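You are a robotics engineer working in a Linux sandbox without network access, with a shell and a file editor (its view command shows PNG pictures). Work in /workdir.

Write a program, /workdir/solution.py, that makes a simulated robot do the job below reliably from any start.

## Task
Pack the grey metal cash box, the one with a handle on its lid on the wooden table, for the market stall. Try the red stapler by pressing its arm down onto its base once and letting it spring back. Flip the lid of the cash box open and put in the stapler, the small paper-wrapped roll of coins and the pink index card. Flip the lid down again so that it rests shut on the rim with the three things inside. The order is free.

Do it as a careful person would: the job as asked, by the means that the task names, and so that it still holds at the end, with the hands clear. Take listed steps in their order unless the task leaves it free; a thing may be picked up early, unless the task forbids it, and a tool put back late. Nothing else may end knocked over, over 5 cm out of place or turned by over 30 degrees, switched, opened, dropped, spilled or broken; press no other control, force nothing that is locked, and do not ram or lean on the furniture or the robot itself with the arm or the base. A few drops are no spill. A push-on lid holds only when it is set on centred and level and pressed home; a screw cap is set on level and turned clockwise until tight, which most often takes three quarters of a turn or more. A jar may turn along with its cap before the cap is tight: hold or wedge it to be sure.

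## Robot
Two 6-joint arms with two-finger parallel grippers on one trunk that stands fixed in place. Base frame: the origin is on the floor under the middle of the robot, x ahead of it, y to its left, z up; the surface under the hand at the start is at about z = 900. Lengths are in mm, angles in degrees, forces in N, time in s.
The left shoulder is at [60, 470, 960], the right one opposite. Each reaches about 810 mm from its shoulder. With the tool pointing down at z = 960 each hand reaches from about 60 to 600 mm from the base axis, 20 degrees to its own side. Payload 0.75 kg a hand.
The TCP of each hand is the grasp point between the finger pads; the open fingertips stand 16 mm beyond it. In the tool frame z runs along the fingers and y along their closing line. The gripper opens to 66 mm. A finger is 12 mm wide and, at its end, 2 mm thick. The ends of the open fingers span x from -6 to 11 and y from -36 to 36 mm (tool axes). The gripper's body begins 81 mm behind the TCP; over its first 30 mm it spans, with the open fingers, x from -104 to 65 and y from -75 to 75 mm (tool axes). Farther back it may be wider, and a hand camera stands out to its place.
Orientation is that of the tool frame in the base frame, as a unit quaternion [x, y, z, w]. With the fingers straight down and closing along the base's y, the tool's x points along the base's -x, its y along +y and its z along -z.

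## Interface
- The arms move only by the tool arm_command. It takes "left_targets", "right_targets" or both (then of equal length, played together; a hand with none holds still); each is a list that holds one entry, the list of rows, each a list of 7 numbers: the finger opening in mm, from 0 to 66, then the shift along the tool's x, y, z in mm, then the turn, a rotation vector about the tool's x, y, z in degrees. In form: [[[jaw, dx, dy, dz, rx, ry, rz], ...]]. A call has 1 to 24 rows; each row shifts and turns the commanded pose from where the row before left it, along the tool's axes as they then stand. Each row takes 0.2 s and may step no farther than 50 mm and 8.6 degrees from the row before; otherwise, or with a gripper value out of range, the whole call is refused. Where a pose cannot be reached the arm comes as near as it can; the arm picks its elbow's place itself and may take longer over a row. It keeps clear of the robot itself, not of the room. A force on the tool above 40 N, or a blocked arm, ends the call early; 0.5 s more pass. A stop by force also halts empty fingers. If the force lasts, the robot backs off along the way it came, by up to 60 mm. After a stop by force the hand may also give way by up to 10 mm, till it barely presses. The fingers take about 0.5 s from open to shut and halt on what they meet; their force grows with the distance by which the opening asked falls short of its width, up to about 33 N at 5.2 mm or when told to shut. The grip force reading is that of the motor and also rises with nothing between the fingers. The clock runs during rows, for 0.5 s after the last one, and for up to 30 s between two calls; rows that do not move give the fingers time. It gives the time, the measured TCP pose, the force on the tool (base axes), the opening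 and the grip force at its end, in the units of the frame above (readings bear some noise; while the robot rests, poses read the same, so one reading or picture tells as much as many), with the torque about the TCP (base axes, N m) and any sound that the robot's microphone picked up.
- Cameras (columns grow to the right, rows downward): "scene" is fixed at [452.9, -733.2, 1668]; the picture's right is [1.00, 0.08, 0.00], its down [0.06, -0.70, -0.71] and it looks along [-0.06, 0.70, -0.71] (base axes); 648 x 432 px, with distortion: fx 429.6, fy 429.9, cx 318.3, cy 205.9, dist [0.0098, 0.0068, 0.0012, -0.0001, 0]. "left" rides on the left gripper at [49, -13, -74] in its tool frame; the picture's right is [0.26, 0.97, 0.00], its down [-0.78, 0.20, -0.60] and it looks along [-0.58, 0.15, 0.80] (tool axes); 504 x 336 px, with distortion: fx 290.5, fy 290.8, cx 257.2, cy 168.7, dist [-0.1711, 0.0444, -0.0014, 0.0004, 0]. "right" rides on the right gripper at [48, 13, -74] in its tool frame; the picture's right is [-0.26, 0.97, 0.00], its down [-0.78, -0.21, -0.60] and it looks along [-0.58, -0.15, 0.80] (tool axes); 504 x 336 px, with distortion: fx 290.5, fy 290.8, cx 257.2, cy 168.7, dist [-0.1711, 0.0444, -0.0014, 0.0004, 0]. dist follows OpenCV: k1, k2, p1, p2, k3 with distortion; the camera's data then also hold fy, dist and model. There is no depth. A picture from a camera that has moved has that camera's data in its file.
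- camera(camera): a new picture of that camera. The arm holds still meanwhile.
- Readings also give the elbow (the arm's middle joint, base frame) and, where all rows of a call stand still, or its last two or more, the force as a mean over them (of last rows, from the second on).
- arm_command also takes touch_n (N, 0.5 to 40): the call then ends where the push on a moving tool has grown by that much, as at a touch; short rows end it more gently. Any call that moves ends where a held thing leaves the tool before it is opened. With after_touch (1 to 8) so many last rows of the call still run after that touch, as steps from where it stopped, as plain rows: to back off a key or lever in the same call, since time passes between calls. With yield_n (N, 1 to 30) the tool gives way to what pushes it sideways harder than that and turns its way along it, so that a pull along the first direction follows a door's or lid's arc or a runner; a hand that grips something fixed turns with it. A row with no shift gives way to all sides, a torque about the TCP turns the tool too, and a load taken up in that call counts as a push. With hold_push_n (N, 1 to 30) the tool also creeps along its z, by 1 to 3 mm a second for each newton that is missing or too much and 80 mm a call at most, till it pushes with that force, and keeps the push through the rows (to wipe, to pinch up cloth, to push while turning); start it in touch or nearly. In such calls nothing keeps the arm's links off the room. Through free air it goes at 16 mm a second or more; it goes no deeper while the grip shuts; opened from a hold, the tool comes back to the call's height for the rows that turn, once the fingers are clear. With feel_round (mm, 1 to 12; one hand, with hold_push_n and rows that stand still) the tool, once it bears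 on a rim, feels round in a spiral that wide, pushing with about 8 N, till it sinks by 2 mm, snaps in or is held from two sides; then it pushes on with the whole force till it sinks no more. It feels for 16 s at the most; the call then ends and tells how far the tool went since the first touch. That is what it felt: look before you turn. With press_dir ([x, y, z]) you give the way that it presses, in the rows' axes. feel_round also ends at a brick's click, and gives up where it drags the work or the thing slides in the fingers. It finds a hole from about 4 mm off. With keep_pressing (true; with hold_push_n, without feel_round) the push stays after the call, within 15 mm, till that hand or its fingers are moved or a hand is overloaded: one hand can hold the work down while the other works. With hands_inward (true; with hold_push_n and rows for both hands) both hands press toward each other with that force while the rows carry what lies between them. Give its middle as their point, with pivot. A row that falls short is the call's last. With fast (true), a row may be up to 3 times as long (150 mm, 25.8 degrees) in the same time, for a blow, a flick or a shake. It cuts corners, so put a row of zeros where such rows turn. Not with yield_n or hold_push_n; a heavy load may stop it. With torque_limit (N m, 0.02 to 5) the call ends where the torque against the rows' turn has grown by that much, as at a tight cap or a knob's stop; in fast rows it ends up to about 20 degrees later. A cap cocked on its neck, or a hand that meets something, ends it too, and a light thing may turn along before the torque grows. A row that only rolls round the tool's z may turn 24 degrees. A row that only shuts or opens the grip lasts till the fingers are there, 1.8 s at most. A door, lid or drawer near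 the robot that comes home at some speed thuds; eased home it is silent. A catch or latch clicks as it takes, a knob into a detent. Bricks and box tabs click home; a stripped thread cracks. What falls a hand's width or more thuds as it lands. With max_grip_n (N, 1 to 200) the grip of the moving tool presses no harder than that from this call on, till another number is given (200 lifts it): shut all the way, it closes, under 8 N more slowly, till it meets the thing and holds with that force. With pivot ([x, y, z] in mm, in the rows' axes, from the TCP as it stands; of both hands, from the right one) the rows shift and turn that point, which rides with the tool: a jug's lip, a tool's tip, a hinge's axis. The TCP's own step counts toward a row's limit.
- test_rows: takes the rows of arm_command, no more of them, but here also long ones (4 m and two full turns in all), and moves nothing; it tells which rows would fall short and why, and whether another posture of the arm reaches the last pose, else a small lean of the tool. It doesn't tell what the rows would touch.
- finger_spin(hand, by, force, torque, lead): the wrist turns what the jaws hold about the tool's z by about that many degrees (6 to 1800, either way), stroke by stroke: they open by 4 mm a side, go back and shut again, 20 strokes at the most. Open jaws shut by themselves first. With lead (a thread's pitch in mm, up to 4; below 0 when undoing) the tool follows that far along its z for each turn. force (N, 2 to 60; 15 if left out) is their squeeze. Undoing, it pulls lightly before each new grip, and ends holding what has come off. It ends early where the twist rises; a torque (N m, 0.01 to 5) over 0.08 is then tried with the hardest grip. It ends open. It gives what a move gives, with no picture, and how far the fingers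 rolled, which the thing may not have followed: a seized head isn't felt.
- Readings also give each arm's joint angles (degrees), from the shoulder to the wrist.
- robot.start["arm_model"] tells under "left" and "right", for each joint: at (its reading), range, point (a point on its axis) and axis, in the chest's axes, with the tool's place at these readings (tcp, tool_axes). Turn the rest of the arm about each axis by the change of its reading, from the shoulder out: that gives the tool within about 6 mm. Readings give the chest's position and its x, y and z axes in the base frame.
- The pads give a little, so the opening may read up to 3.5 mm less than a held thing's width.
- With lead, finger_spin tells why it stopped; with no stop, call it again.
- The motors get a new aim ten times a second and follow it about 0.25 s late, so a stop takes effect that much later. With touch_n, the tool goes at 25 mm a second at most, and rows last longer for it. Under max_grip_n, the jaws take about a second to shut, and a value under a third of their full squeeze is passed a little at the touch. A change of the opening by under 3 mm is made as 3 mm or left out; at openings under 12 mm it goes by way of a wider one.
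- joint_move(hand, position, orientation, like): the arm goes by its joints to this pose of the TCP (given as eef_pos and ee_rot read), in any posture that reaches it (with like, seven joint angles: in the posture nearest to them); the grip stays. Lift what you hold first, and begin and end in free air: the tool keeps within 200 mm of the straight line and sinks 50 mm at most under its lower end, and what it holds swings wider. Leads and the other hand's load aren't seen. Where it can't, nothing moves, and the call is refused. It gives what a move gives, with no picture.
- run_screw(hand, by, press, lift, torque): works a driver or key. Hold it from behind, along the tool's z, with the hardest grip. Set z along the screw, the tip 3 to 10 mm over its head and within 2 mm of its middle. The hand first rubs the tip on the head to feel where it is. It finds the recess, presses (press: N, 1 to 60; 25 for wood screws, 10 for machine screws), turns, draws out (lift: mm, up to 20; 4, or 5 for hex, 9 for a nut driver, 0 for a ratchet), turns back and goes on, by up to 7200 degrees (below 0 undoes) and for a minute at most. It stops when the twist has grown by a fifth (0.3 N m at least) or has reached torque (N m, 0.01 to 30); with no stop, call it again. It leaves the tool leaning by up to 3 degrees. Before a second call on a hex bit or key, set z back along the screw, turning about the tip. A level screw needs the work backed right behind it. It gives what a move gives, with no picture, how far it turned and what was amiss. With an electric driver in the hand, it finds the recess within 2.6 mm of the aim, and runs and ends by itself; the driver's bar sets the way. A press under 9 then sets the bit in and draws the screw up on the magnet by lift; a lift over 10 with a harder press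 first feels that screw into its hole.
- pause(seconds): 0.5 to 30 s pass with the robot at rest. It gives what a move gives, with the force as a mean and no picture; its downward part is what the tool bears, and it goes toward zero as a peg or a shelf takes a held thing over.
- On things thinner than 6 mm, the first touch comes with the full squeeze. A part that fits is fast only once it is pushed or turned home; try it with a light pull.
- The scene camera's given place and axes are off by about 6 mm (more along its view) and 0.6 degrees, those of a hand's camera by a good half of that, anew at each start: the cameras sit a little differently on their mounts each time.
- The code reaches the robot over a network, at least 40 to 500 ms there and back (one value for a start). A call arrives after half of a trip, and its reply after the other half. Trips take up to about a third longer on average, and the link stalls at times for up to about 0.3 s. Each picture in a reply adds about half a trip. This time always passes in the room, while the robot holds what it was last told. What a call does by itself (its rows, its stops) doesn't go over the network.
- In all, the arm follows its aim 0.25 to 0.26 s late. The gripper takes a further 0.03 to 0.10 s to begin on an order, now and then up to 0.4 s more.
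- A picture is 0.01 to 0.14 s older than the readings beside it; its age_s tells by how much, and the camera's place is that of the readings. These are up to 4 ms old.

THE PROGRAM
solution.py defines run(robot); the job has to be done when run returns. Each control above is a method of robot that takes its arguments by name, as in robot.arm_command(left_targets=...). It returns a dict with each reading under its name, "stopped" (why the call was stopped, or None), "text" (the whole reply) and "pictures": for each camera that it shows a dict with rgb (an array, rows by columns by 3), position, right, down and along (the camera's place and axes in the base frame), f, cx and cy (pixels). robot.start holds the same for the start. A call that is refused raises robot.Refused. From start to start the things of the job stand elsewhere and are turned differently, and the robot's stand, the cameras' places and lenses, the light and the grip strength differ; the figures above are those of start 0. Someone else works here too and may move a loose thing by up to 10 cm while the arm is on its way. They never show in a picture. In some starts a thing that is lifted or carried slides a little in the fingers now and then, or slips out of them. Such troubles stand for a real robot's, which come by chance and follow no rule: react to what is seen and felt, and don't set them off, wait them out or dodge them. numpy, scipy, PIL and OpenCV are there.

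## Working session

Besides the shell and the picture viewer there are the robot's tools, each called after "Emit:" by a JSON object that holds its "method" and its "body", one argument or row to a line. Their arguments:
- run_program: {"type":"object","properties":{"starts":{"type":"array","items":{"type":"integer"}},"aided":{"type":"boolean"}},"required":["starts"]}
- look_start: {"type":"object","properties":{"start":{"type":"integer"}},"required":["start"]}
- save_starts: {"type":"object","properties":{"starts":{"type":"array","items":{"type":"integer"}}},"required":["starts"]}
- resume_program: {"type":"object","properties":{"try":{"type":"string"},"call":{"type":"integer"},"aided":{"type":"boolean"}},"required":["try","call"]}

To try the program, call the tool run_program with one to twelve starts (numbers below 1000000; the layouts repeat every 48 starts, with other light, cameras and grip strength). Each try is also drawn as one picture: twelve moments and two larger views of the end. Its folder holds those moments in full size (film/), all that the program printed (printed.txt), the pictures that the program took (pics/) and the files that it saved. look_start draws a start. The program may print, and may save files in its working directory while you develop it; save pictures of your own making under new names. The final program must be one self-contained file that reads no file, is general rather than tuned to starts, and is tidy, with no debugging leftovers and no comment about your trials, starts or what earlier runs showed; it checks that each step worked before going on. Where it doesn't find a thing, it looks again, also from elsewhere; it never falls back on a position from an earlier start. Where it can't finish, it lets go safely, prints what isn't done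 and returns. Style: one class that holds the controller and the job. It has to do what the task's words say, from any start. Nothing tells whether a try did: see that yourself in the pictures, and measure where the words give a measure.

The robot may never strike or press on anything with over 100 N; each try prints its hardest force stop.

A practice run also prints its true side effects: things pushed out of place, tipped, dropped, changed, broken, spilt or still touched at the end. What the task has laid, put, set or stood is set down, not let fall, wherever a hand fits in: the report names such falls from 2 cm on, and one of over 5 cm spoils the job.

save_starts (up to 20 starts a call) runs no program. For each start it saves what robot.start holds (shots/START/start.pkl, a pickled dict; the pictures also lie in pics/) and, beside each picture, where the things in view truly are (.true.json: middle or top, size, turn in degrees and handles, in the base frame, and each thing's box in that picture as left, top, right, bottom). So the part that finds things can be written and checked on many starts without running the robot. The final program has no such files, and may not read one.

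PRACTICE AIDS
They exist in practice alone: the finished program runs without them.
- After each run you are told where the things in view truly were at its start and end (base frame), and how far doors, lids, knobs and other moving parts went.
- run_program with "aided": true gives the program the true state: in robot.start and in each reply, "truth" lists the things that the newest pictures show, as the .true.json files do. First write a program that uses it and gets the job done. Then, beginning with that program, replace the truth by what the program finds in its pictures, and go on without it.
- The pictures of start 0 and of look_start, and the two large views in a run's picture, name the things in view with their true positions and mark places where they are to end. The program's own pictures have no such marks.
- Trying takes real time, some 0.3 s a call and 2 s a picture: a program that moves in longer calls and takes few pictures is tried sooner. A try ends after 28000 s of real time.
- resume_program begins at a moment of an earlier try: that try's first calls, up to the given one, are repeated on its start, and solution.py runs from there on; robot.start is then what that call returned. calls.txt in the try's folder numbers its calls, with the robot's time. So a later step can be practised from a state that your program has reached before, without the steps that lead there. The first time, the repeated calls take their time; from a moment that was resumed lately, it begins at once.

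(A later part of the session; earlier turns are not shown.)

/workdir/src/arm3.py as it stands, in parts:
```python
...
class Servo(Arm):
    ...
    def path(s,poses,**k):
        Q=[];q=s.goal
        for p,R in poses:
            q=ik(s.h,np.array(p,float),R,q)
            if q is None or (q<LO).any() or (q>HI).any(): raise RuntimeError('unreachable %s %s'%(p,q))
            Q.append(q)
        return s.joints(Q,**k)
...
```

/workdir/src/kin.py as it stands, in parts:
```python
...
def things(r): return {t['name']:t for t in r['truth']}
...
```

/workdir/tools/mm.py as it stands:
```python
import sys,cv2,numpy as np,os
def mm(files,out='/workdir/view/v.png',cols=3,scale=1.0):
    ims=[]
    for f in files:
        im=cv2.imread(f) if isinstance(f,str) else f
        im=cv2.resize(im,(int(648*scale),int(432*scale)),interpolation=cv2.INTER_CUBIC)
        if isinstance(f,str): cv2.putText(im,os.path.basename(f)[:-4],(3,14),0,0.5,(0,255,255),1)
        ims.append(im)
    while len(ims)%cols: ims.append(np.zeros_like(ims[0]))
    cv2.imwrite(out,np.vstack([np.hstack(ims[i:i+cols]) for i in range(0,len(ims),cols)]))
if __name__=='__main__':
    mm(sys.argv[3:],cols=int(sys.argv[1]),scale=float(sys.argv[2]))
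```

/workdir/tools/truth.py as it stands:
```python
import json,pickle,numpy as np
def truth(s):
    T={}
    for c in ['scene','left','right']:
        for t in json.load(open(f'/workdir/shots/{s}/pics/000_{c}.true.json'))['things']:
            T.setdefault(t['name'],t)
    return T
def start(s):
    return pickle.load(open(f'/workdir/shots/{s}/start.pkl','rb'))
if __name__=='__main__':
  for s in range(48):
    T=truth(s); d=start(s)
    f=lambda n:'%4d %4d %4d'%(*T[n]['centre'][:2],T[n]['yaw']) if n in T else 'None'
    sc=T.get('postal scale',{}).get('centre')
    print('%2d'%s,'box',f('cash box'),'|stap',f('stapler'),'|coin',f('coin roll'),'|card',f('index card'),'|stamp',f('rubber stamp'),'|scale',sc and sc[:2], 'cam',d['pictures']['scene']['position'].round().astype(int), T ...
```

View /workdir/view/v.png

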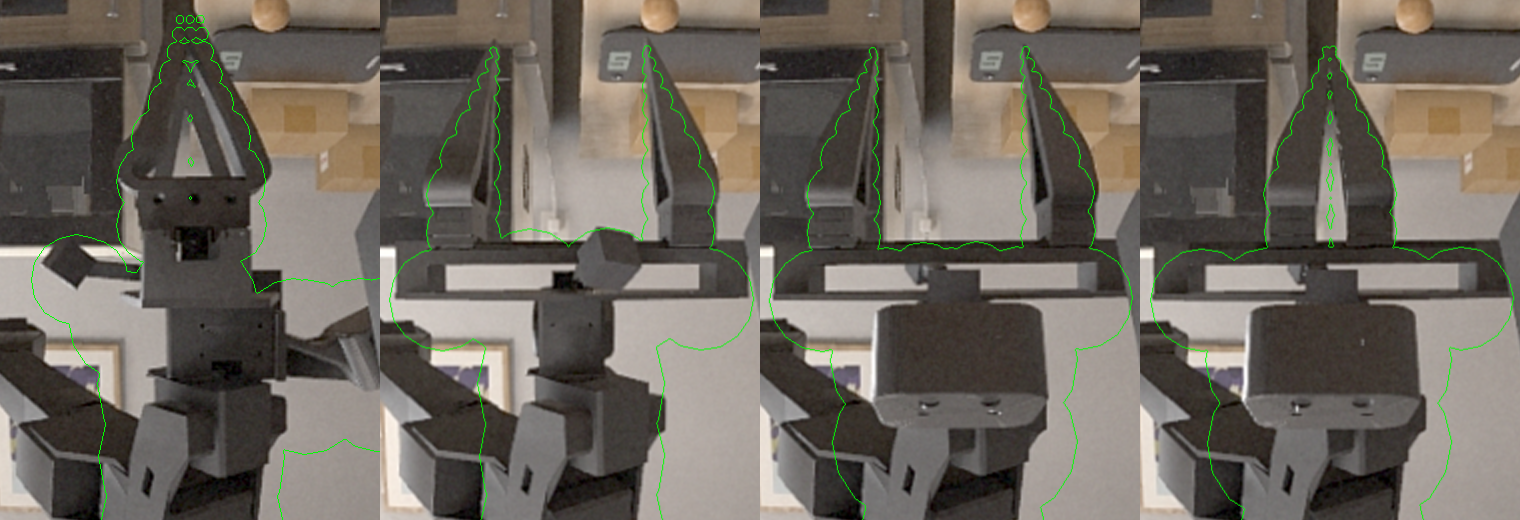

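```bash
mkdir -p /workdir/parts && cd /workdir/parts && cat > a_base.py <<'EOF'
"""Pack the cash box: try the stapler, open the lid, put the three things in and shut it.

Lengths are in mm and angles in degrees. Poses are 4 x 4 matrices, and the geometry
helpers take whole stacks of them, so that many candidate motions are rated at once.
"""
from types import SimpleNamespace

import cv2
import numpy as np
from scipy.spatial.transform import Rotation

X, Y, Z = 0, 1, 2
TABLE = 900.0

# The arm, as six joints: waist, shoulder, elbow, forearm roll, wrist pitch, tool roll.
UPPER_ARM, FOREARM, HAND, CRANK = 305.9, 300.0, 199.7, 11.31
JOINT_LOW = np.array([-120.0, -70, 30, -165, 14, -168])
JOINT_HIGH = np.array([120.0, 66, 168, 165, 121, 168])
TIP = 16.0
OPEN = 66.0

# The things. The box's y points to its front, the stapler's x to its nose.
BOX, STAPLER, COINS, CARD, STAMP = "cash box", "stapler", "coin roll", "index card", "stamp"
BOX_FLOOR = 4.0
HINGE_Y, HINGE_Z, LID_OPEN = -86.0, 54.0, 105.0


def turn(axis, degrees):
    """Rotation about a coordinate axis."""
    angle = np.radians(degrees)
    i, j = (axis + 1) % 3, (axis + 2) % 3
    pose = np.zeros(np.shape(angle) + (4, 4))
    pose[..., 3, 3] = pose[..., axis, axis] = 1
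    pose[..., i, i] = pose[..., j, j] = np.cos(angle)
    pose[..., j, i] = np.sin(angle)
    pose[..., i, j] = -np.sin(angle)
    return pose


def shift(x=0.0, y=0.0, z=0.0):
    """Translation."""
    pose = np.zeros(np.broadcast(x, y, z).shape + (4, 4)) + np.eye(4)
    pose[..., X, 3], pose[..., Y, 3], pose[..., Z, 3] = x, y, z
    return pose


def motion(step):
    """Pose of a step given as a translation followed by a rotation vector."""
    step = np.asarray(step, float)
    pose = shift(step[..., 0], step[..., 1], step[..., 2])
    pose[..., :3, :3] = Rotation.from_rotvec(np.radians(step[..., 3:])).as_matrix()
    return pose


def step_between(first, second):
    """The step, in the axes of the first pose, that leads to the second."""
    change = inverse(first) @ second
    return np.r_[change[:3, 3], np.degrees(Rotation.from_matrix(change[:3, :3]).as_rotvec())]


def inverse(pose):
    result = np.zeros_like(pose)
    result[..., :3, :3] = np.swapaxes(pose[..., :3, :3], -1, -2)
    result[..., :3, 3:] = -result[..., :3, :3] @ pose[..., :3, 3:]
    result[..., 3, 3] = 1
    return result


def apply(pose, points):
    return points @ np.swapaxes(pose[..., :3, :3], -1, -2) + pose[..., None, :3, 3]


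def lying(x, y, yaw, height=0.0):
    """Pose of a thing that lies on the table."""
    return shift(x, y, TABLE + height) @ turn(Z, yaw)


def hinged(angle):
    """Turns points of the box's frame along with its lid."""
    return shift(0, HINGE_Y, HINGE_Z) @ turn(X, angle) @ shift(0, -HINGE_Y, -HINGE_Z)


def wrapped(degrees, period=360):
    return (degrees + period / 2) % period - period / 2


def bearing(y, x):
    return np.degrees(np.arctan2(y, x))


def rounded_outline(half_x, half_y, z, radius=8.0):
    """Corner points of a level rectangle with rounded corners."""
    angles = np.radians(np.arange(4)[:, None] * 90 + [0, 45, 90])
    x = np.array([[1], [-1], [-1], [1]]) * (half_x - radius) + radius * np.cos(angles)
    y = np.array([[1], [1], [-1], [-1]]) * (half_y - radius) + radius * np.sin(angles)
    return np.stack([x.ravel(), y.ravel(), np.full(12, float(z))], -1)


def border_probes(half_x, half_y, z, gap, spacing):
    """Probes (x, y, z, weight) just inside and just outside a level rectangle."""
    probes = []
    for sign in (1, -1):
        for offset, weight in ((-gap, 1), (gap, -1)):
            for x in np.linspace(gap - half_x, half_x - gap, int(2 * half_x / spacing) + 2)[1:-1]:
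                probes.append((x, sign * (half_y + offset), z, weight))
            for y in np.linspace(gap - half_y, half_y - gap, int(2 * half_y / spacing) + 2)[1:-1]:
                probes.append((sign * (half_x + offset), y, z, weight))
    return probes


class Setback(Exception):
    """A step did not work out; the reason is its message."""


EOF
cat > c_shapes.py <<'EOF'
    # ---------------------------------------------------------------- shapes

    @staticmethod
    def build_things():
        """What the things look like: colour, convex parts, search probes and symmetry."""
        body = np.vstack([rounded_outline(119.2, 78.2, 0.5), rounded_outline(125, 84, 52.5)])
        lid = np.vstack([rounded_outline(125 - inset, 84 - inset, z)
                         for inset, z in ((0, 53), (2, 74), (7, 77), (18, 81.5))])
        stations = ((-70, 15.8, 27.6, 39.5), (-40, 17.2, 33.3, 47.2), (0, 17.5, 36.3, 54.5),
                    (40, 17.6, 44.9, 57.1), (66, 14.7, 45.9, 55.4))
        cap = np.array([(x, side * y, z) for x, w, low, top in stations for side in (1, -1)
                        for y, z in ((w, low), (w, top - 6), (w - 3, top - 2), (w - 9, top))])
        cap_probes = [(x, y, z, weight) for x, z in ((-55, 38), (-30, 44), (0, 48), (25, 51), (50, 51))
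                      for y, weight in ((-7, 1), (7, 1), (-31, -1), (31, -1))]
        cap_probes += [(-62, 0, 38, 2), (-84, 0, 38, -2), (59, 0, 51, 2), (80, 0, 51, -2)]
        around = np.radians(np.arange(0, 360, 30))
        roll = np.array([(x, 12.5 * np.sin(a), 12.5 + 12.5 * np.cos(a)) for x in (-35, 35) for a in around])
        band_probes = [(side * x, y, z, weight) for side in (1, -1)
                       for y, z in ((-9.5, 20.5), (-5, 24), (0, 24), (5, 24), (9.5, 20.5))
                       for x, weight in ((28.5, 1), (19, -0.5), (38, -0.3))]
        band_probes += [(x, y, 20.5, -0.5) for x in (-28.5, 28.5) for y in (-22, 22)]
        stamp_probes = [(x, 0, 18, 1) for x in (-24, -15, 15, 24)] + [(0, 0, 35, 1), (0, 0, 50, 1)]
        stamp_probes += [(8 * np.sin(a), 8 * np.cos(a), 62, 1) for a in around[::2]]
        stamp_probes += [(48 * np.sin(a), 34 * np.cos(a), z, -0.5) for a in around for z in (8, 62)]

        def thing(colour, parts, probes, period, sure):
            return SimpleNamespace(colour=colour, parts=parts, probes=np.array(probes, float), period=period,
                                   sure=sure, found=False, packed=False)

        return {
            BOX: thing("grey", [body, lid], border_probes(120, 79, 3, 5, 22) + border_probes(122, 81, 74, 5, 22),
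                       180, 0.25),
            STAPLER: thing("red", [cap], cap_probes, 360, 0.5),
            CARD: thing("pink", [rounded_outline(63.5, 38, 1, 0.1)], border_probes(63.5, 38, 1, 4, 14), 180, 0.45),
            COINS: thing("orange", [roll], band_probes, 180, 0.35),
            STAMP: thing("brown", [np.vstack([rounded_outline(31, 16, 1), rounded_outline(16, 16, 78)])],
                         stamp_probes, 180, 0.4),
        }

    @staticmethod
    def hand_balls(jaw):
        """Balls (x, y, z, radius) in the tool's frame that fill the gripper and the wrist."""
        balls = []
        for z, half_width, thickness in ((14.5, 5.5, 3), (8, 7, 5), (0, 9, 8), (-10, 12, 12), (-22, 16, 17),
                                         (-36, 22, 23), (-52, 28, 28), (-68, 22, 26)):
            radius = thickness / 2
            balls += [(x * (half_width - radius), y * (jaw / 2 + radius), z, radius)
                      for x in (-1, 1) for y in (-1, 1)]
        balls += [(x, y, -91, 18) for x in (-8, 8) for y in (-62, -37, -12, 12, 37, 62)]
        balls += [(50, -13, -84, 17), (50, 13, -84, 17), (-50, 0, -124, 22), (-84, -13, -118, 25),
                  (-84, 13, -118, 25), (0, 0, -128, 36), (0, 0, -164, 42), (0, 0, -HAND, 48)]
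        return np.array(balls)

EOF
cat > d_kin.py <<'EOF'
    # ------------------------------------------------------------ kinematics

    @staticmethod
    def links(arm, joints):
        """Frames at the shoulder, the elbow, the wrist (before and after its pitch) and the TCP."""
        waist, shoulder, elbow, roll, pitch, spin = np.moveaxis(joints, -1, 0)
        upper = shift(*arm.shoulder) @ turn(Z, waist) @ turn(Y, shoulder + CRANK)
        fore = upper @ shift(z=UPPER_ARM) @ turn(Y, elbow - CRANK)
        wrist = fore @ shift(z=FOREARM) @ turn(Z, roll)
        hand = wrist @ turn(Y, pitch)
        return upper, fore, wrist, hand, hand @ shift(z=HAND) @ turn(Z, spin)

    def tool_at(self, arm, joints):
        return self.links(arm, joints)[-1]

    @staticmethod
    def joints_for(arm, pose):
        """Joint angles for a tool pose. Out of reach, the elbow's angle sinks below its range."""
        wrist = pose[..., :3, 3] - HAND * pose[..., :3, Z] - arm.shoulder
        waist = bearing(wrist[..., Y], wrist[..., X])
        distance = np.linalg.norm(wrist, axis=-1)
        cosine = (distance ** 2 - UPPER_ARM ** 2 - FOREARM ** 2) / (2 * UPPER_ARM * FOREARM)
        bend = np.arccos(np.clip(cosine, -1, 1))
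        rise = (bearing(np.hypot(wrist[..., X], wrist[..., Y]), wrist[..., Z])
                - bearing(FOREARM * np.sin(bend), UPPER_ARM + FOREARM * np.cos(bend)))
        bend = np.degrees(bend)
        rest = turn(Y, -rise - bend) @ turn(Z, -waist) @ pose
        beyond = np.maximum(distance - UPPER_ARM - FOREARM, 0)
        return np.stack([waist, rise - CRANK, bend + CRANK - beyond / 2, bearing(rest[..., Y, Z], rest[..., X, Z]),
                         np.degrees(np.arccos(np.clip(rest[..., Z, Z], -1, 1))),
                         bearing(rest[..., Z, Y], -rest[..., Z, X])], -1)

    def weight_torques(self, arm, joints):
        """Rough torque (N m) of the arm's own weight about each joint."""
        upper, fore, wrist, hand, _ = self.links(arm, joints)
        masses = np.array([0.8, 0.8, 0.25, 0.8])
        centres = np.array([(frame @ shift(z=z))[:3, 3]
                            for frame, z in ((upper, UPPER_ARM / 2), (fore, FOREARM / 2), (wrist, 0), (hand, 85))])
        torques = np.zeros(6)
        for joint, (frame, axis) in enumerate(((upper, Y), (fore, Y), (wrist, Z), (wrist, Y))):
            moment = masses[joint:] @ np.cross(centres[joint:] - frame[:3, 3], [0, 0, -9.81e-3])
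            torques[joint + 1] = moment @ frame[:3, axis]
        return torques

    def joint_errors(self, arm, torques, state):
        """How far the joints truly stand from their readings: an offset and a sag under weight."""
        return state[..., self.slots[arm.name, "offset"]] + state[..., self.slots[arm.name, "sag"]] * torques

    def arm_balls(self, arm, joints, balls):
        """Centres and radii of the hand's balls and of some along the forearm."""
        _, fore, _, _, tool = self.links(arm, joints)
        along = np.array([(0, 0, z) for z in np.linspace(0, FOREARM, 7)[:-1]])
        centres = np.concatenate([apply(tool, balls[:, :3]), apply(fore, along)], -2)
        return centres, np.r_[balls[:, 3], np.full(len(along), 48.0)]

EOF
cat > e_vision.py <<'EOF'
    # ---------------------------------------------------------------- seeing
    # One Gaussian estimate holds the places of the things together with the errors of the
    # joints and of the cameras' mounts. Every picture refines it by the things' outlines.

    def start_estimate(self):
        spreads = {("scene", "mount"): [6, 6, 8, 0.6, 0.6, 0.6], "jitter": [0.5] * 3 + [0.1] * 3}
        for hand in ("left", "right"):
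            spreads[hand, "offset"] = [1, 1, 1, 3, 1, 3]
            spreads[hand, "sag"] = [1e-3, 0.06, 0.2, 0.5, 0.5, 1e-3]
            spreads[hand, "mount"] = [3, 3, 3, 0.4, 0.4, 0.4]
        spreads.update({name: [1, 1, 1] for name in self.things})
        ends = np.cumsum([len(spread) for spread in spreads.values()])
        self.slots = {key: np.arange(end - len(spread), end) for (key, spread), end in zip(spreads.items(), ends)}
        self.state = np.zeros(ends[-1])
        self.covariance = np.diag(np.concatenate(list(spreads.values())) ** 2.0)

    def place_of(self, name):
        return self.state[self.slots[name]].copy()

    def pose_of(self, name, state=None):
        x, y, yaw = np.moveaxis((self.state if state is None else state)[..., self.slots[name]], -1, 0)
        return lying(x, y, yaw, BOX_FLOOR * self.things[name].packed)

    def forget(self, key, values, spread):
        """Start a part of the estimate afresh."""
        slots = self.slots[key]
        self.state[slots] = values
        self.covariance[slots, :] = self.covariance[:, slots] = 0
        self.covariance[slots, slots] = np.square(spread)

    def believe(self, name, place, spread=8.0):
        self.forget(name, place, [spread, spread, spread / 2])
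        self.things[name].found = True

    def camera_pose(self, view, state=None):
        state = self.state if state is None else state
        pose = view.mount @ motion(state[..., self.slots[view.name, "mount"]])
        return self.carrier_pose(view, state) @ pose

    def carrier_pose(self, view, state):
        if view.name == "scene":
            return np.eye(4)
        arm = self.arms[view.name]
        tool = self.tool_at(arm, view.joints + self.joint_errors(arm, view.torques, state))
        return tool @ motion(state[..., self.slots["jitter"]])

    @staticmethod
    def pixels(view, points):
        """Where points, given in the camera's frame, show in the picture."""
        depth = np.maximum(points[..., Z], 1)
        x, y = points[..., X] / depth, points[..., Y] / depth
        k1, k2, p1, p2, _ = view.distortion
        square = np.minimum(x * x + y * y, 2.5)
        gain = 1 + square * (k1 + square * k2)
        bent = np.stack([x * gain + 2 * p1 * x * y + p2 * (square + 2 * x * x),
                         y * gain + 2 * p2 * x * y + p1 * (square + 2 * y * y)], -1)
        return np.clip(bent * view.focal + view.centre, -3000, 3000)

    @staticmethod
    def sample(image, pixels, outside=0.0):
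        pixels = pixels.astype(np.float32)
        return cv2.remap(image, pixels[..., 0], pixels[..., 1], cv2.INTER_LINEAR, borderValue=outside)

    def level_pixels(self, view, xs, ys, z):
        """Pixels of a level grid, rows along x and columns along y."""
        grid = np.stack(np.broadcast_arrays(xs[:, None], ys[None, :], z), -1)
        return self.pixels(view, apply(inverse(self.camera_pose(view)), grid))

    def make_view(self, name, picture):
        """A picture with its camera's model, the parts hidden by the arms, and its colour maps."""
        pose = shift(*picture["position"])
        axes = np.column_stack([picture["right"], picture["down"], picture["along"]])
        pose[:3, :3] = Rotation.from_matrix(axes).as_matrix()
        view = SimpleNamespace(name=name, mount=pose, distortion=np.array(picture["dist"], float),
                               focal=np.array([picture["f"], picture["fy"]]),
                               centre=np.array([picture["cx"], picture["cy"]]),
                               rgb=np.asarray(picture["rgb"], np.float32))
        if name != "scene":
            arm = self.arms[name]
            view.joints, view.jaw = arm.read, arm.width
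            view.torques = self.weight_torques(arm, arm.read)
            view.mount = inverse(self.tool_at(arm, arm.read)) @ pose
        view.hidden = self.hidden_by_arms(view)
        view.maps = self.colour_maps(view)
        return view

    def hidden_by_arms(self, view):
        height, width = view.rgb.shape[:2]
        grid = np.stack(np.meshgrid(np.arange(1.5, width, 4), np.arange(1.5, height, 4)), -1)
        rays = cv2.undistortPoints(((grid - view.centre) / view.focal).reshape(-1, 1, 2), np.eye(3), view.distortion)
        rays = np.c_[rays[:, 0], np.ones(len(rays))]
        rays /= np.linalg.norm(rays, axis=1, keepdims=True)
        hidden = np.zeros(len(rays), bool)
        for arm in self.arms.values():
            centres, radii = self.arm_balls(arm, self.true_joints(arm), self.hand_balls(arm.width))
            centres = apply(inverse(self.camera_pose(view)), centres)
            distances = np.linalg.norm(centres, axis=1)
            radii = radii + (3 if arm.name == view.name else 10)
            apart = distances > radii + 12
            hidden |= (rays @ centres[apart].T > np.sqrt(distances[apart] ** 2 - radii[apart] ** 2)).any(1)
        return cv2.resize(hidden.reshape(grid.shape[:2]).astype(np.float32), (width, height))

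    def colour_maps(self, view):
        """How much each pixel is of each colour, from 0 to 1, judged against the table's wood."""
        logs = np.log(cv2.GaussianBlur(view.rgb, (0, 0), 0.7) + 6)
        features = np.dstack([logs[..., 0] - logs[..., 1], logs[..., 1] - logs[..., 2], logs[..., 1]])
        pixels = self.level_pixels(view, np.arange(300, 620, 8.0), np.arange(-450, 400, 8.0), TABLE)
        red, yellow, light = self.sample(features, pixels)[self.sample(view.hidden, pixels, 1) < 0.1].T
        wood = (red + yellow > 0.18) & (red + yellow < 0.65) & (abs(red - yellow) < 0.18) & (light > 3.9)
        if wood.sum() > 40:
            self.wood[view.name] = np.median([red[wood], yellow[wood], light[wood]], axis=1)
        table = self.wood.get(view.name, np.array([0.16, 0.2, 5.0]))
        red, yellow, light = np.moveaxis(features - table.astype(np.float32), -1, 0)
        warmth, tint = red + yellow, table[0] + table[1]

        def above(values, level, softness):
            return np.clip(0.5 + (values - np.float32(level)) / softness, 0, 1)

        lit = above(light, -1.5, 0.4)
        return {
            "light": light,
            "dark": above(-light, 0.8, 0.8),
            "grey": above(-warmth, 0.5 * tint, 0.16) * above(warmth, -tint - 0.2, 0.12)
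            * above(yellow - red, -0.25, 0.1) * lit,
            "pink": above(red - yellow, 0.2, 0.16) * above(-yellow, 0.07, 0.08) * above(-red, -0.5, 0.15) * lit,
            "red": above(red, 0.3, 0.25) * above(red - yellow, 0.33, 0.2) * above(yellow, -0.27, 0.1),
            "orange": above(warmth, 0.25, 0.3) * above(yellow, 0.03, 0.1) * above(light, -0.9, 0.3),
            "brown": above(warmth, 0.17, 0.2) * above(yellow, 0.02, 0.1) * above(-light, 0.05, 0.3) * lit,
        }

    def probes_of(self, name):
        if name == BOX and self.lid:
            upright = apply(hinged(self.lid), np.array([(x, y, 66) for x in (-110, 0, 110) for y in (-30, 65)]))
            probes = border_probes(120, 79, 3, 5, 22) + border_probes(125, 84, 52, 5, 22)
            return np.vstack([probes, np.c_[upright, np.ones(len(upright))]])
        return self.things[name].probes

    def match_scores(self, name, views, xs, ys, yaws):
        """How well the thing fits the pictures at each place of a grid: about 1 at best."""
        thing, probes, cell = self.things[name], self.probes_of(name), xs[1] - xs[0]
        pad = int(np.hypot(probes[:, X], probes[:, Y]).max() / cell) + 2
        wide_x, wide_y = (axis[0] + cell * np.arange(-pad, len(axis) + pad) for axis in (xs, ys))
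        layers = dict.fromkeys(probes[:, Z], 0)
        for view in views:
            evidence = (view.maps[thing.colour] - 0.5) * (1 - view.hidden)
            for z in layers:
                pixels = self.level_pixels(view, wide_x, wide_y, TABLE + z + BOX_FLOOR * thing.packed)
                layers[z] = layers[z] + self.sample(evidence, pixels)
        scores = np.zeros((len(yaws), len(xs), len(ys)), np.float32)
        for score, yaw in zip(scores, yaws):
            cells = np.round(apply(turn(Z, yaw), probes[:, :3]) / cell).astype(int) + pad
            for (i, j, _), (z, weight) in zip(cells, probes[:, 2:]):
                score += np.float32(weight) * layers[z][i:i + len(xs), j:j + len(ys)]
        return scores / np.maximum(probes[:, 3], 0).sum()

    def best_match(self, name, views, centre, half_sizes, cell, yaws):
        xs, ys = (middle + np.arange(-half, half + cell / 2, cell) for middle, half in zip(centre, half_sizes))
        scores = self.match_scores(name, views, xs, ys, yaws)
        k, i, j = np.unravel_index(scores.argmax(), scores.shape)
        return np.array([xs[i], ys[j], yaws[k]], float), float(scores[k, i, j])

    def match_near(self, name, views, place, leeway):
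        return self.best_match(name, views, place[:2], (leeway, leeway), 1.0,
                               place[2] + np.linspace(-leeway, leeway, 9))

    def search(self, name, views):
        """The best place for the thing: around its last one, or on the whole front of the table."""
        thing = self.things[name]
        centre, half_sizes, yaws = (490, -60), (240, 560), np.arange(0, thing.period, 7.5)
        if thing.found:
            centre, half_sizes = self.place_of(name)[:2], (130, 130)
            if name in (BOX, STAPLER):
                yaws = self.place_of(name)[2] + np.arange(-60, 61, 7.5)
        elif name != BOX:
            centre, half_sizes = (430, -60), (180, 560)
        place, _ = self.best_match(name, views, centre, half_sizes, 2.5 if name == COINS else 4.0, yaws)
        return self.match_near(name, views, place, 5)

    def outline_samples(self, view):
        """Points on the predicted outlines: per part its owner, colour, points, pixels and normals."""
        to_camera = inverse(self.camera_pose(view))
        parts = []
        for name, thing in self.things.items():
            if thing.found:
                shapes = [thing.parts[0], apply(hinged(self.lid), thing.parts[1])] if name == BOX else thing.parts
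                measured = name in (BOX, STAPLER, CARD) and not thing.packed
                parts += [(name, thing.colour if measured else None, shape, self.pose_of(name)) for shape in shapes]
        if view.name != "scene" and view.jaw > OPEN - 2:
            for side in (1, -1):
                finger = (FINGER + [0, view.jaw / 2, 0]) * [1, side, 1]
                parts.append((None, "dark", finger, self.carrier_pose(view, self.state)))
        cover = np.zeros(view.hidden.shape, np.float32)
        samples = []
        for owner, colour, shape, pose in parts:
            corners = apply(to_camera @ pose, shape)
            x, y, z = corners.mean(0)
            facing = apply(turn(X, bearing(y, np.hypot(x, z))) @ turn(Y, -bearing(x, z)), corners)
            if facing[:, Z].min() < 10 or z < 0:
                continue
            hull = shape[cv2.convexHull((1000 * facing[:, :2] / facing[:, 2:]).astype(np.float32),
                                        returnPoints=False)[:, 0]]
            hull = np.vstack([hull, hull[:1]])
            lengths = np.r_[0, np.cumsum(np.linalg.norm(np.diff(hull, axis=0), axis=1))]
            spacing = max(np.linalg.norm([x, y, z]) * 5 / view.focal[0], 1.5 if owner is None else 4)
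            marks = np.arange(0, lengths[-1] - 0.3, spacing)[:, None] + [0, 0.3]
            points = np.stack([np.interp(marks, lengths, column) for column in hull.T], -1)
            pixels = self.pixels(view, apply(to_camera @ pose, points))
            tangents = pixels[:, 1] - pixels[:, 0]
            normals = tangents[:, ::-1] * [1, -1] / (np.linalg.norm(tangents, axis=1, keepdims=True) + 1e-9)
            cv2.fillPoly(cover, [np.round(pixels[:, 0]).astype(np.int32)], 1.0)
            if colour:
                samples.append((owner, colour, points[:, 0], pixels[:, 0], normals))
        kept = []
        for owner, colour, points, pixels, normals in samples:
            if owner is None:
                clear = points[:, Z] > FINGER[:, Z].min() + 4
            else:
                clear = self.sample(cover + view.hidden, (pixels + 3 * normals)[None], 1)[0] < 0.1
            if clear.any():
                kept.append((owner, colour, points[clear], pixels[clear], normals[clear]))
        return kept

    def find_edges(self, view, owner, colour, pixels, normals, reach):
        """How far along each normal the part's colour ends, and whether it plainly does so."""
        offsets = np.arange(-int(reach.max()) - 4, int(reach.max()) + 5)
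        lines = pixels[:, None] + normals[:, None] * offsets[:, None]
        share = self.sample(view.maps[colour], lines)
        blocked = self.sample(view.hidden if owner else np.zeros_like(view.hidden), lines, 1) > 0.1
        windows = np.lib.stride_tricks.sliding_window_view
        drop = windows(share, 9, axis=1) @ np.array([1, 1, 1, 0.6, 0, -0.6, -1, -1, -1]) / 3.6
        drop[windows(blocked, 9, axis=1).any(-1) | (abs(offsets[4:-4]) > reach[:, None])] = 0
        rows = np.arange(len(pixels))
        best = (drop * (1 - 0.3 * (offsets[4:-4] / reach[:, None]) ** 2)).argmax(1)
        colours = self.sample(view.rgb, lines)[rows[:, None], best[:, None] + np.arange(1, 8)]
        colours = np.dstack([colours - 0.8 * colours.mean(-1, keepdims=True)])
        contrast = colours[:, 0] - colours[:, -1]
        inside = np.einsum("ijk,ik->ij", colours - colours[:, -1:], contrast)
        inside = np.clip(inside / (np.square(contrast).sum(1, keepdims=True) + 1e-6), 0, 1)
        return offsets[4:-4][best] + inside.sum(1) - 3.5, drop[rows, best] > 0.4

    def refine(self, view):
        """Fit the estimate to the outlines in a picture. Gives each thing's count of fitting points."""
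        self.forget("jitter", 0, [0.5] * 3 + [0.1] * 3)
        prior, stiffness = self.state.copy(), np.linalg.inv(self.covariance)
        for shrink in (1, 0.6, 0.35, 0.2, 0.1, 0, 0):
            states = self.state + 1e-3 * np.vstack([np.zeros(len(prior)), np.eye(len(prior))])
            to_camera = inverse(self.camera_pose(view, states))
            slopes, misses, reaches, noises, owners = [], [], [], [], []
            for owner, colour, points, pixels, normals in self.outline_samples(view):
                pose = self.pose_of(owner, states) if owner else self.carrier_pose(view, states)
                seen = apply(to_camera @ pose, points)
                slope = ((self.pixels(view, seen[1:]) - pixels) * normals).sum(-1).T / 1e-3
                spread = np.sqrt(((slope @ self.covariance) * slope).sum(1))
                reach = np.clip(shrink * np.minimum(2.5 * spread, 50), 3, None)
                miss, plain = self.find_edges(view, owner, colour, pixels, normals, reach)
                slopes.append(slope[plain])
                misses.append(miss[plain])
                reaches.append(reach[plain])
                noises.append(np.hypot(1.2, view.focal[0] / seen[0, plain, Z]))
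                owners += [owner] * plain.sum()
            if len(owners) < 12:
                self.state = prior
                return {}
            slopes, misses, reaches, noises = map(np.concatenate, (slopes, misses, reaches, noises))
            change = np.zeros(len(prior))
            for scale in (1, 0.5, 0.3, 0.2, 0.2):
                left = misses - slopes @ change
                weights = 1 / (noises ** 2 + (reaches / 4) ** 2) / (1 + (left / (scale * reaches + 0.3)) ** 2)
                information = stiffness + slopes.T @ (slopes * weights[:, None])
                pull = slopes.T @ (weights * misses) + stiffness @ (prior - self.state)
                change = np.linalg.solve(information, pull)
            self.state = self.state + change
        self.covariance = np.linalg.inv(information)
        fitting = np.array(owners, object)[abs(left) < 1]
        return {name: int((fitting == name).sum()) for name in set(owners)}

EOF
cat > /workdir/tools/vis.py <<'EOF'
import sys,pickle,time; sys.path[:0]=['/workdir/tools']
from truth import *
P='/workdir/parts/'
src=open(P+'a_base.py').read()+'''
FINGER=np.array([(x*w,y,z) for z,w,t in((16,4,2),(-12,12,12)) for x in(1,-1) for y in(0,t)],float)
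class V:
    def __init__(self,r):
        self.things=self.build_things(); self.start_estimate(); self.wood={}; self.lid=0
        self.arms={h:SimpleNamespace(name=h,shoulder=np.array([60,y,960.])) for h,y in(('left',470),('right',-470))}; self.note(r)
    def note(self,r):
        for h,a in self.arms.items():
            T=shift(*r[h+'_eef_pos']); T[:3,:3]=Rotation.from_quat(r[h+'_ee_rot']).as_matrix(); a.read=self.joints_for(a,T); a.width=r[h+'_grip_width']
    def true_joints(self,a): return a.read+self.joint_errors(a,self.weight_torques(a,a.read),self.state)
'''+''.join(open(P+f).read() for f in('c_shapes.py','d_kin.py','e_vision.py'))
exec(src)
np.set_printoptions(precision=1,suppress=True,linewidth=200)
NAMES={BOX:'cash box',STAPLER:'stapler',COINS:'coin roll',CARD:'index card',STAMP:'rubber stamp'}
def tp(T,n): t=T[NAMES[n]]; return np.array([*t['centre'][:2],t['yaw']+180.])
def err(p,T,n,per=180): d=p-tp(T,n); d[2]=wrapped(d[2],per); return d
def draw(v,view,mask=True):
    im=view.rgb[...,::-1].copy()
    if mask: im[...,0]+=60*view.hidden
    im=im.clip(0,255).astype(np.uint8)
    for o,c,pts,px,n in v.outline_samples(view):
        for u in px: cv2.circle(im,tuple(np.round(u*16).astype(int).tolist()),12,(0,255,0),-1,cv2.LINE_AA,4)
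    return im
EOF
cat > /workdir/tools/t_scene.py <<'EOF'
from vis import *
for s in range(48):
    r=start(s);T=truth(s);v=V(r);t0=time.time();view=v.make_view('scene',r['pictures']['scene']);out='%2d'%s
    for n in v.things:
        p,sc=v.search(n,[view]); e=err(p,T,n,360 if n==STAPLER else 180); bad=np.hypot(*e[:2])>30 or abs(wrapped(e[2],180))>15
        out+=' | %s %.2f %s'%(n[:5],sc,('BAD' if bad else 'flp' if abs(e[2])>90 else '   '))+'%3d'%min(np.hypot(*e[:2]),999)
    print(out,'%.1f'%(time.time()-t0))
EOF
cd /workdir/tools && python3 t_scene.py
```

```text
 0 | cash  0.48 BAD298 | stapl 1.00      5 | index 0.81      7 | coin  0.82      2 | stamp 0.86 BAD  3 0.3
 1 | cash  0.44      8 | stapl 1.00 flp 15 | index 0.85     10 | coin  0.93      4 | stamp 0.95      4 0.3
 2 | cash  0.40     12 | stapl 1.00     11 | index 0.89     14 | coin  0.66     11 | stamp 0.93 BAD  9 0.2
 3 | cash  0.32      6 | stapl 1.00      5 | index 0.61      4 | coin  0.71      5 | stamp 0.90     21 0.2
 4 | cash  0.39      9 | stapl 1.00     11 | index 0.44     11 | coin  0.47      9 | stamp 0.87 BAD  5 0.2
 5 | cash  0.43     12 | stapl 1.00      8 | index 0.75     14 | coin  0.41 BAD197 | stamp 0.57 BAD  8 0.2
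 6 | cash  0.26 BAD288 | stapl 1.00 flp 16 | index 0.80     20 | coin  0.43 BAD 67 | stamp 0.58 BAD775 0.2
 7 | cash  0.40 BAD273 | stapl 1.00     22 | index 0.80     29 | coin  0.87     22 | stamp 0.74 BAD178 0.2
 8 | cash  0.47     26 | stapl 1.00     17 | index 0.98     17 | coin  0.58     20 | stamp 0.89     10 0.2
 9 | cash  0.39      3 | stapl 1.00      7 | index 0.99      4 | coin  0.98      4 | stamp 0.71 BAD883 0.2
10 | cash  0.54      5 | stapl 1.00      5 | index 0.88      8 | coin  0.72      4 | stamp 0.85 BAD 12 0.2
11 | cash  0.30     20 | stapl 1.00 flp 10 | index 0.75      9 | coin  0.73     10 | stamp 0.66 BAD797 0.2
12 | cash  0.30 BAD572 | stapl 1.00 flp  4 | index 0.91      6 | coin  0.37 BAD574 | stamp 0.77 BAD640 0.2
13 | cash  0.43     16 | stapl 1.00     18 | index 0.67     24 | coin  0.70     12 | stamp 0.66 BAD771 0.2
14 | cash  0.56     14 | stapl 0.92     27 | index 0.97     23 | coin  0.94     19 | stamp 0.71 BAD 16 0.2
15 | cash  0.35      8 | stapl 1.00      2 | index 0.77     10 | coin  0.60      4 | stamp 0.48 BAD856 0.2
16 | cash  0.37     12 | stapl 1.00      4 | index 0.87     13 | coin  0.83      4 | stamp 0.62 BAD119 0.2
17 | cash  0.39     17 | stapl 1.00     16 | index 0.99     17 | coin  0.72     14 | stamp 0.89      3 0.2
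18 | cash  0.50     17 | stapl 1.00 BAD 22 | index 0.77     26 | coin  0.93     13 | stamp 0.93     18 0.2
19 | cash  0.51      5 | stapl 1.00 BAD 16 | index 0.89     12 | coin  0.78      5 | stamp 0.82 BAD659 0.2
20 | cash  0.41      8 | stapl 0.99      7 | index 0.46      9 | coin  0.74      7 | stamp 0.87      7 0.2
21 | cash  0.61      7 | stapl 1.00      3 | index 0.96      4 | coin  0.94      4 | stamp 0.65 BAD717 0.2
22 | cash  0.56      6 | stapl 1.00     13 | index 0.76      6 | coin  0.82      6 | stamp 0.63 BAD241 0.2
23 | cash  0.58      7 | stapl 1.00      9 | index 0.98      9 | coin  0.77     11 | stamp 0.65 BAD811 0.2
24 | cash  0.40     21 | stapl 0.99 flp 21 | index 1.00     16 | coin  0.41 BAD 61 | stamp 0.88 BAD 39 0.2
25 | cash  0.39     17 | stapl 1.00     19 | index 0.84     19 | coin  0.98     15 | stamp 0.74 BAD728 0.2
26 | cash  0.46      9 | stapl 1.00     17 | index 0.96     17 | coin  0.85     11 | stamp 0.47 BAD 89 0.2
27 | cash  0.58      2 | stapl 1.00     10 | index 0.91      2 | coin  0.95      4 | stamp 0.76     21 0.2
28 | cash  0.38      7 | stapl 1.00 flp  7 | index 1.00      8 | coin  0.91     16 | stamp 0.88     27 0.2
29 | cash  0.33     14 | stapl 1.00 BAD  6 | index 0.83      5 | coin  0.86      2 | stamp 0.59 BAD609 0.2
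30 | cash  0.42     15 | stapl 1.00 BAD 22 | index 0.98     26 | coin  0.92     17 | stamp 0.80 BAD839 0.2
31 | cash  0.42      5 | stapl 1.00     12 | index 0.73     11 | coin  0.97      6 | stamp 0.65 BAD801 0.2
32 | cash  0.38      9 | stapl 1.00      4 | index 0.83      2 | coin  0.57      5 | stamp 0.63 BAD794 0.2
33 | cash  0.37     13 | stapl 1.00      5 | index 0.80      6 | coin  0.90      5 | stamp 0.62 BAD708 0.2
34 | cash  0.37     14 | stapl 1.00     12 | index 0.40 BAD 38 | coin  0.95      3 | stamp 0.86 BAD  3 0.2
35 | cash  0.45     12 | stapl 1.00      5 | index 0.92     15 | coin  0.90      8 | stamp 0.84 BAD  7 0.2
36 | cash  0.30 BAD555 | stapl 1.00 BAD 14 | index 0.71     15 | coin  0.51 BAD 42 | stamp 0.66 BAD 48 0.2
37 | cash  0.41     22 | stapl 1.00 flp 12 | index 0.83     18 | coin  0.96     14 | stamp 0.68 BAD797 0.2
38 | cash  0.24 BAD275 | stapl 1.00 BAD  6 | index 0.85      2 | coin  0.93      4 | stamp 0.68 BAD704 0.2
39 | cash  0.40 BAD297 | stapl 1.00 flp  4 | index 0.99      2 | coin  0.77      4 | stamp 0.92     15 0.2
40 | cash  0.28     12 | stapl 0.57      1 | index 0.37 BAD 43 | coin  0.88     18 | stamp 0.90 BAD 26 0.2
41 | cash  0.43     24 | stapl 1.00      7 | index 0.92     14 | coin  0.98      4 | stamp 0.87 BAD  4 0.2
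42 | cash  0.43     18 | stapl 1.00     14 | index 0.91     18 | coin  0.96     14 | stamp 0.53 BAD118 0.2
43 | cash  0.38     15 | stapl 1.00      5 | index 0.70     10 | coin  0.43      9 | stamp 0.85      3 0.2
44 | cash  0.48     11 | stapl 1.00     12 | index 0.73     21 | coin  0.91      9 | stamp 0.52 BAD822 0.2
45 | cash  0.29     12 | stapl 1.00      3 | index 0.69     13 | coin  0.91      8 | stamp 0.77 BAD 14 0.2
46 | cash  0.36      3 | stapl 1.00      5 | index 0.99      3 | coin  0.52      5 | stamp 0.84     11 0.2
47 | cash  0.43     13 | stapl 0.88 flp 11 | index 0.80     21 | coin  0.84     11 | stamp 0.86 BAD 11 0.2
```

```bash
cd /workdir/tools && cat > t_maps.py <<'EOF'
from vis import *
from mm import mm
ims=[]
for s in map(int,sys.argv[2:]):
    r=start(s);T=truth(s);v=V(r);view=v.make_view('scene',r['pictures']['scene'])
    for n in v.things: v.believe(n,v.search(n,[view])[0])
    m=view.maps; im=np.dstack([m['grey'],np.maximum(m['orange'],m['pink']*.6),np.maximum(m['red'],m['pink'])]) if sys.argv[1]=='a' else np.dstack([m['brown']]*3)
    ims+=[draw(v,view),(im*255*(1-.6*view.hidden[...,None])).astype(np.uint8)]
mm(ims,cols=4,scale=.7)
EOF
python3 t_maps.py a 0 7 39 12 36 38
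```

```text
(no output)
```

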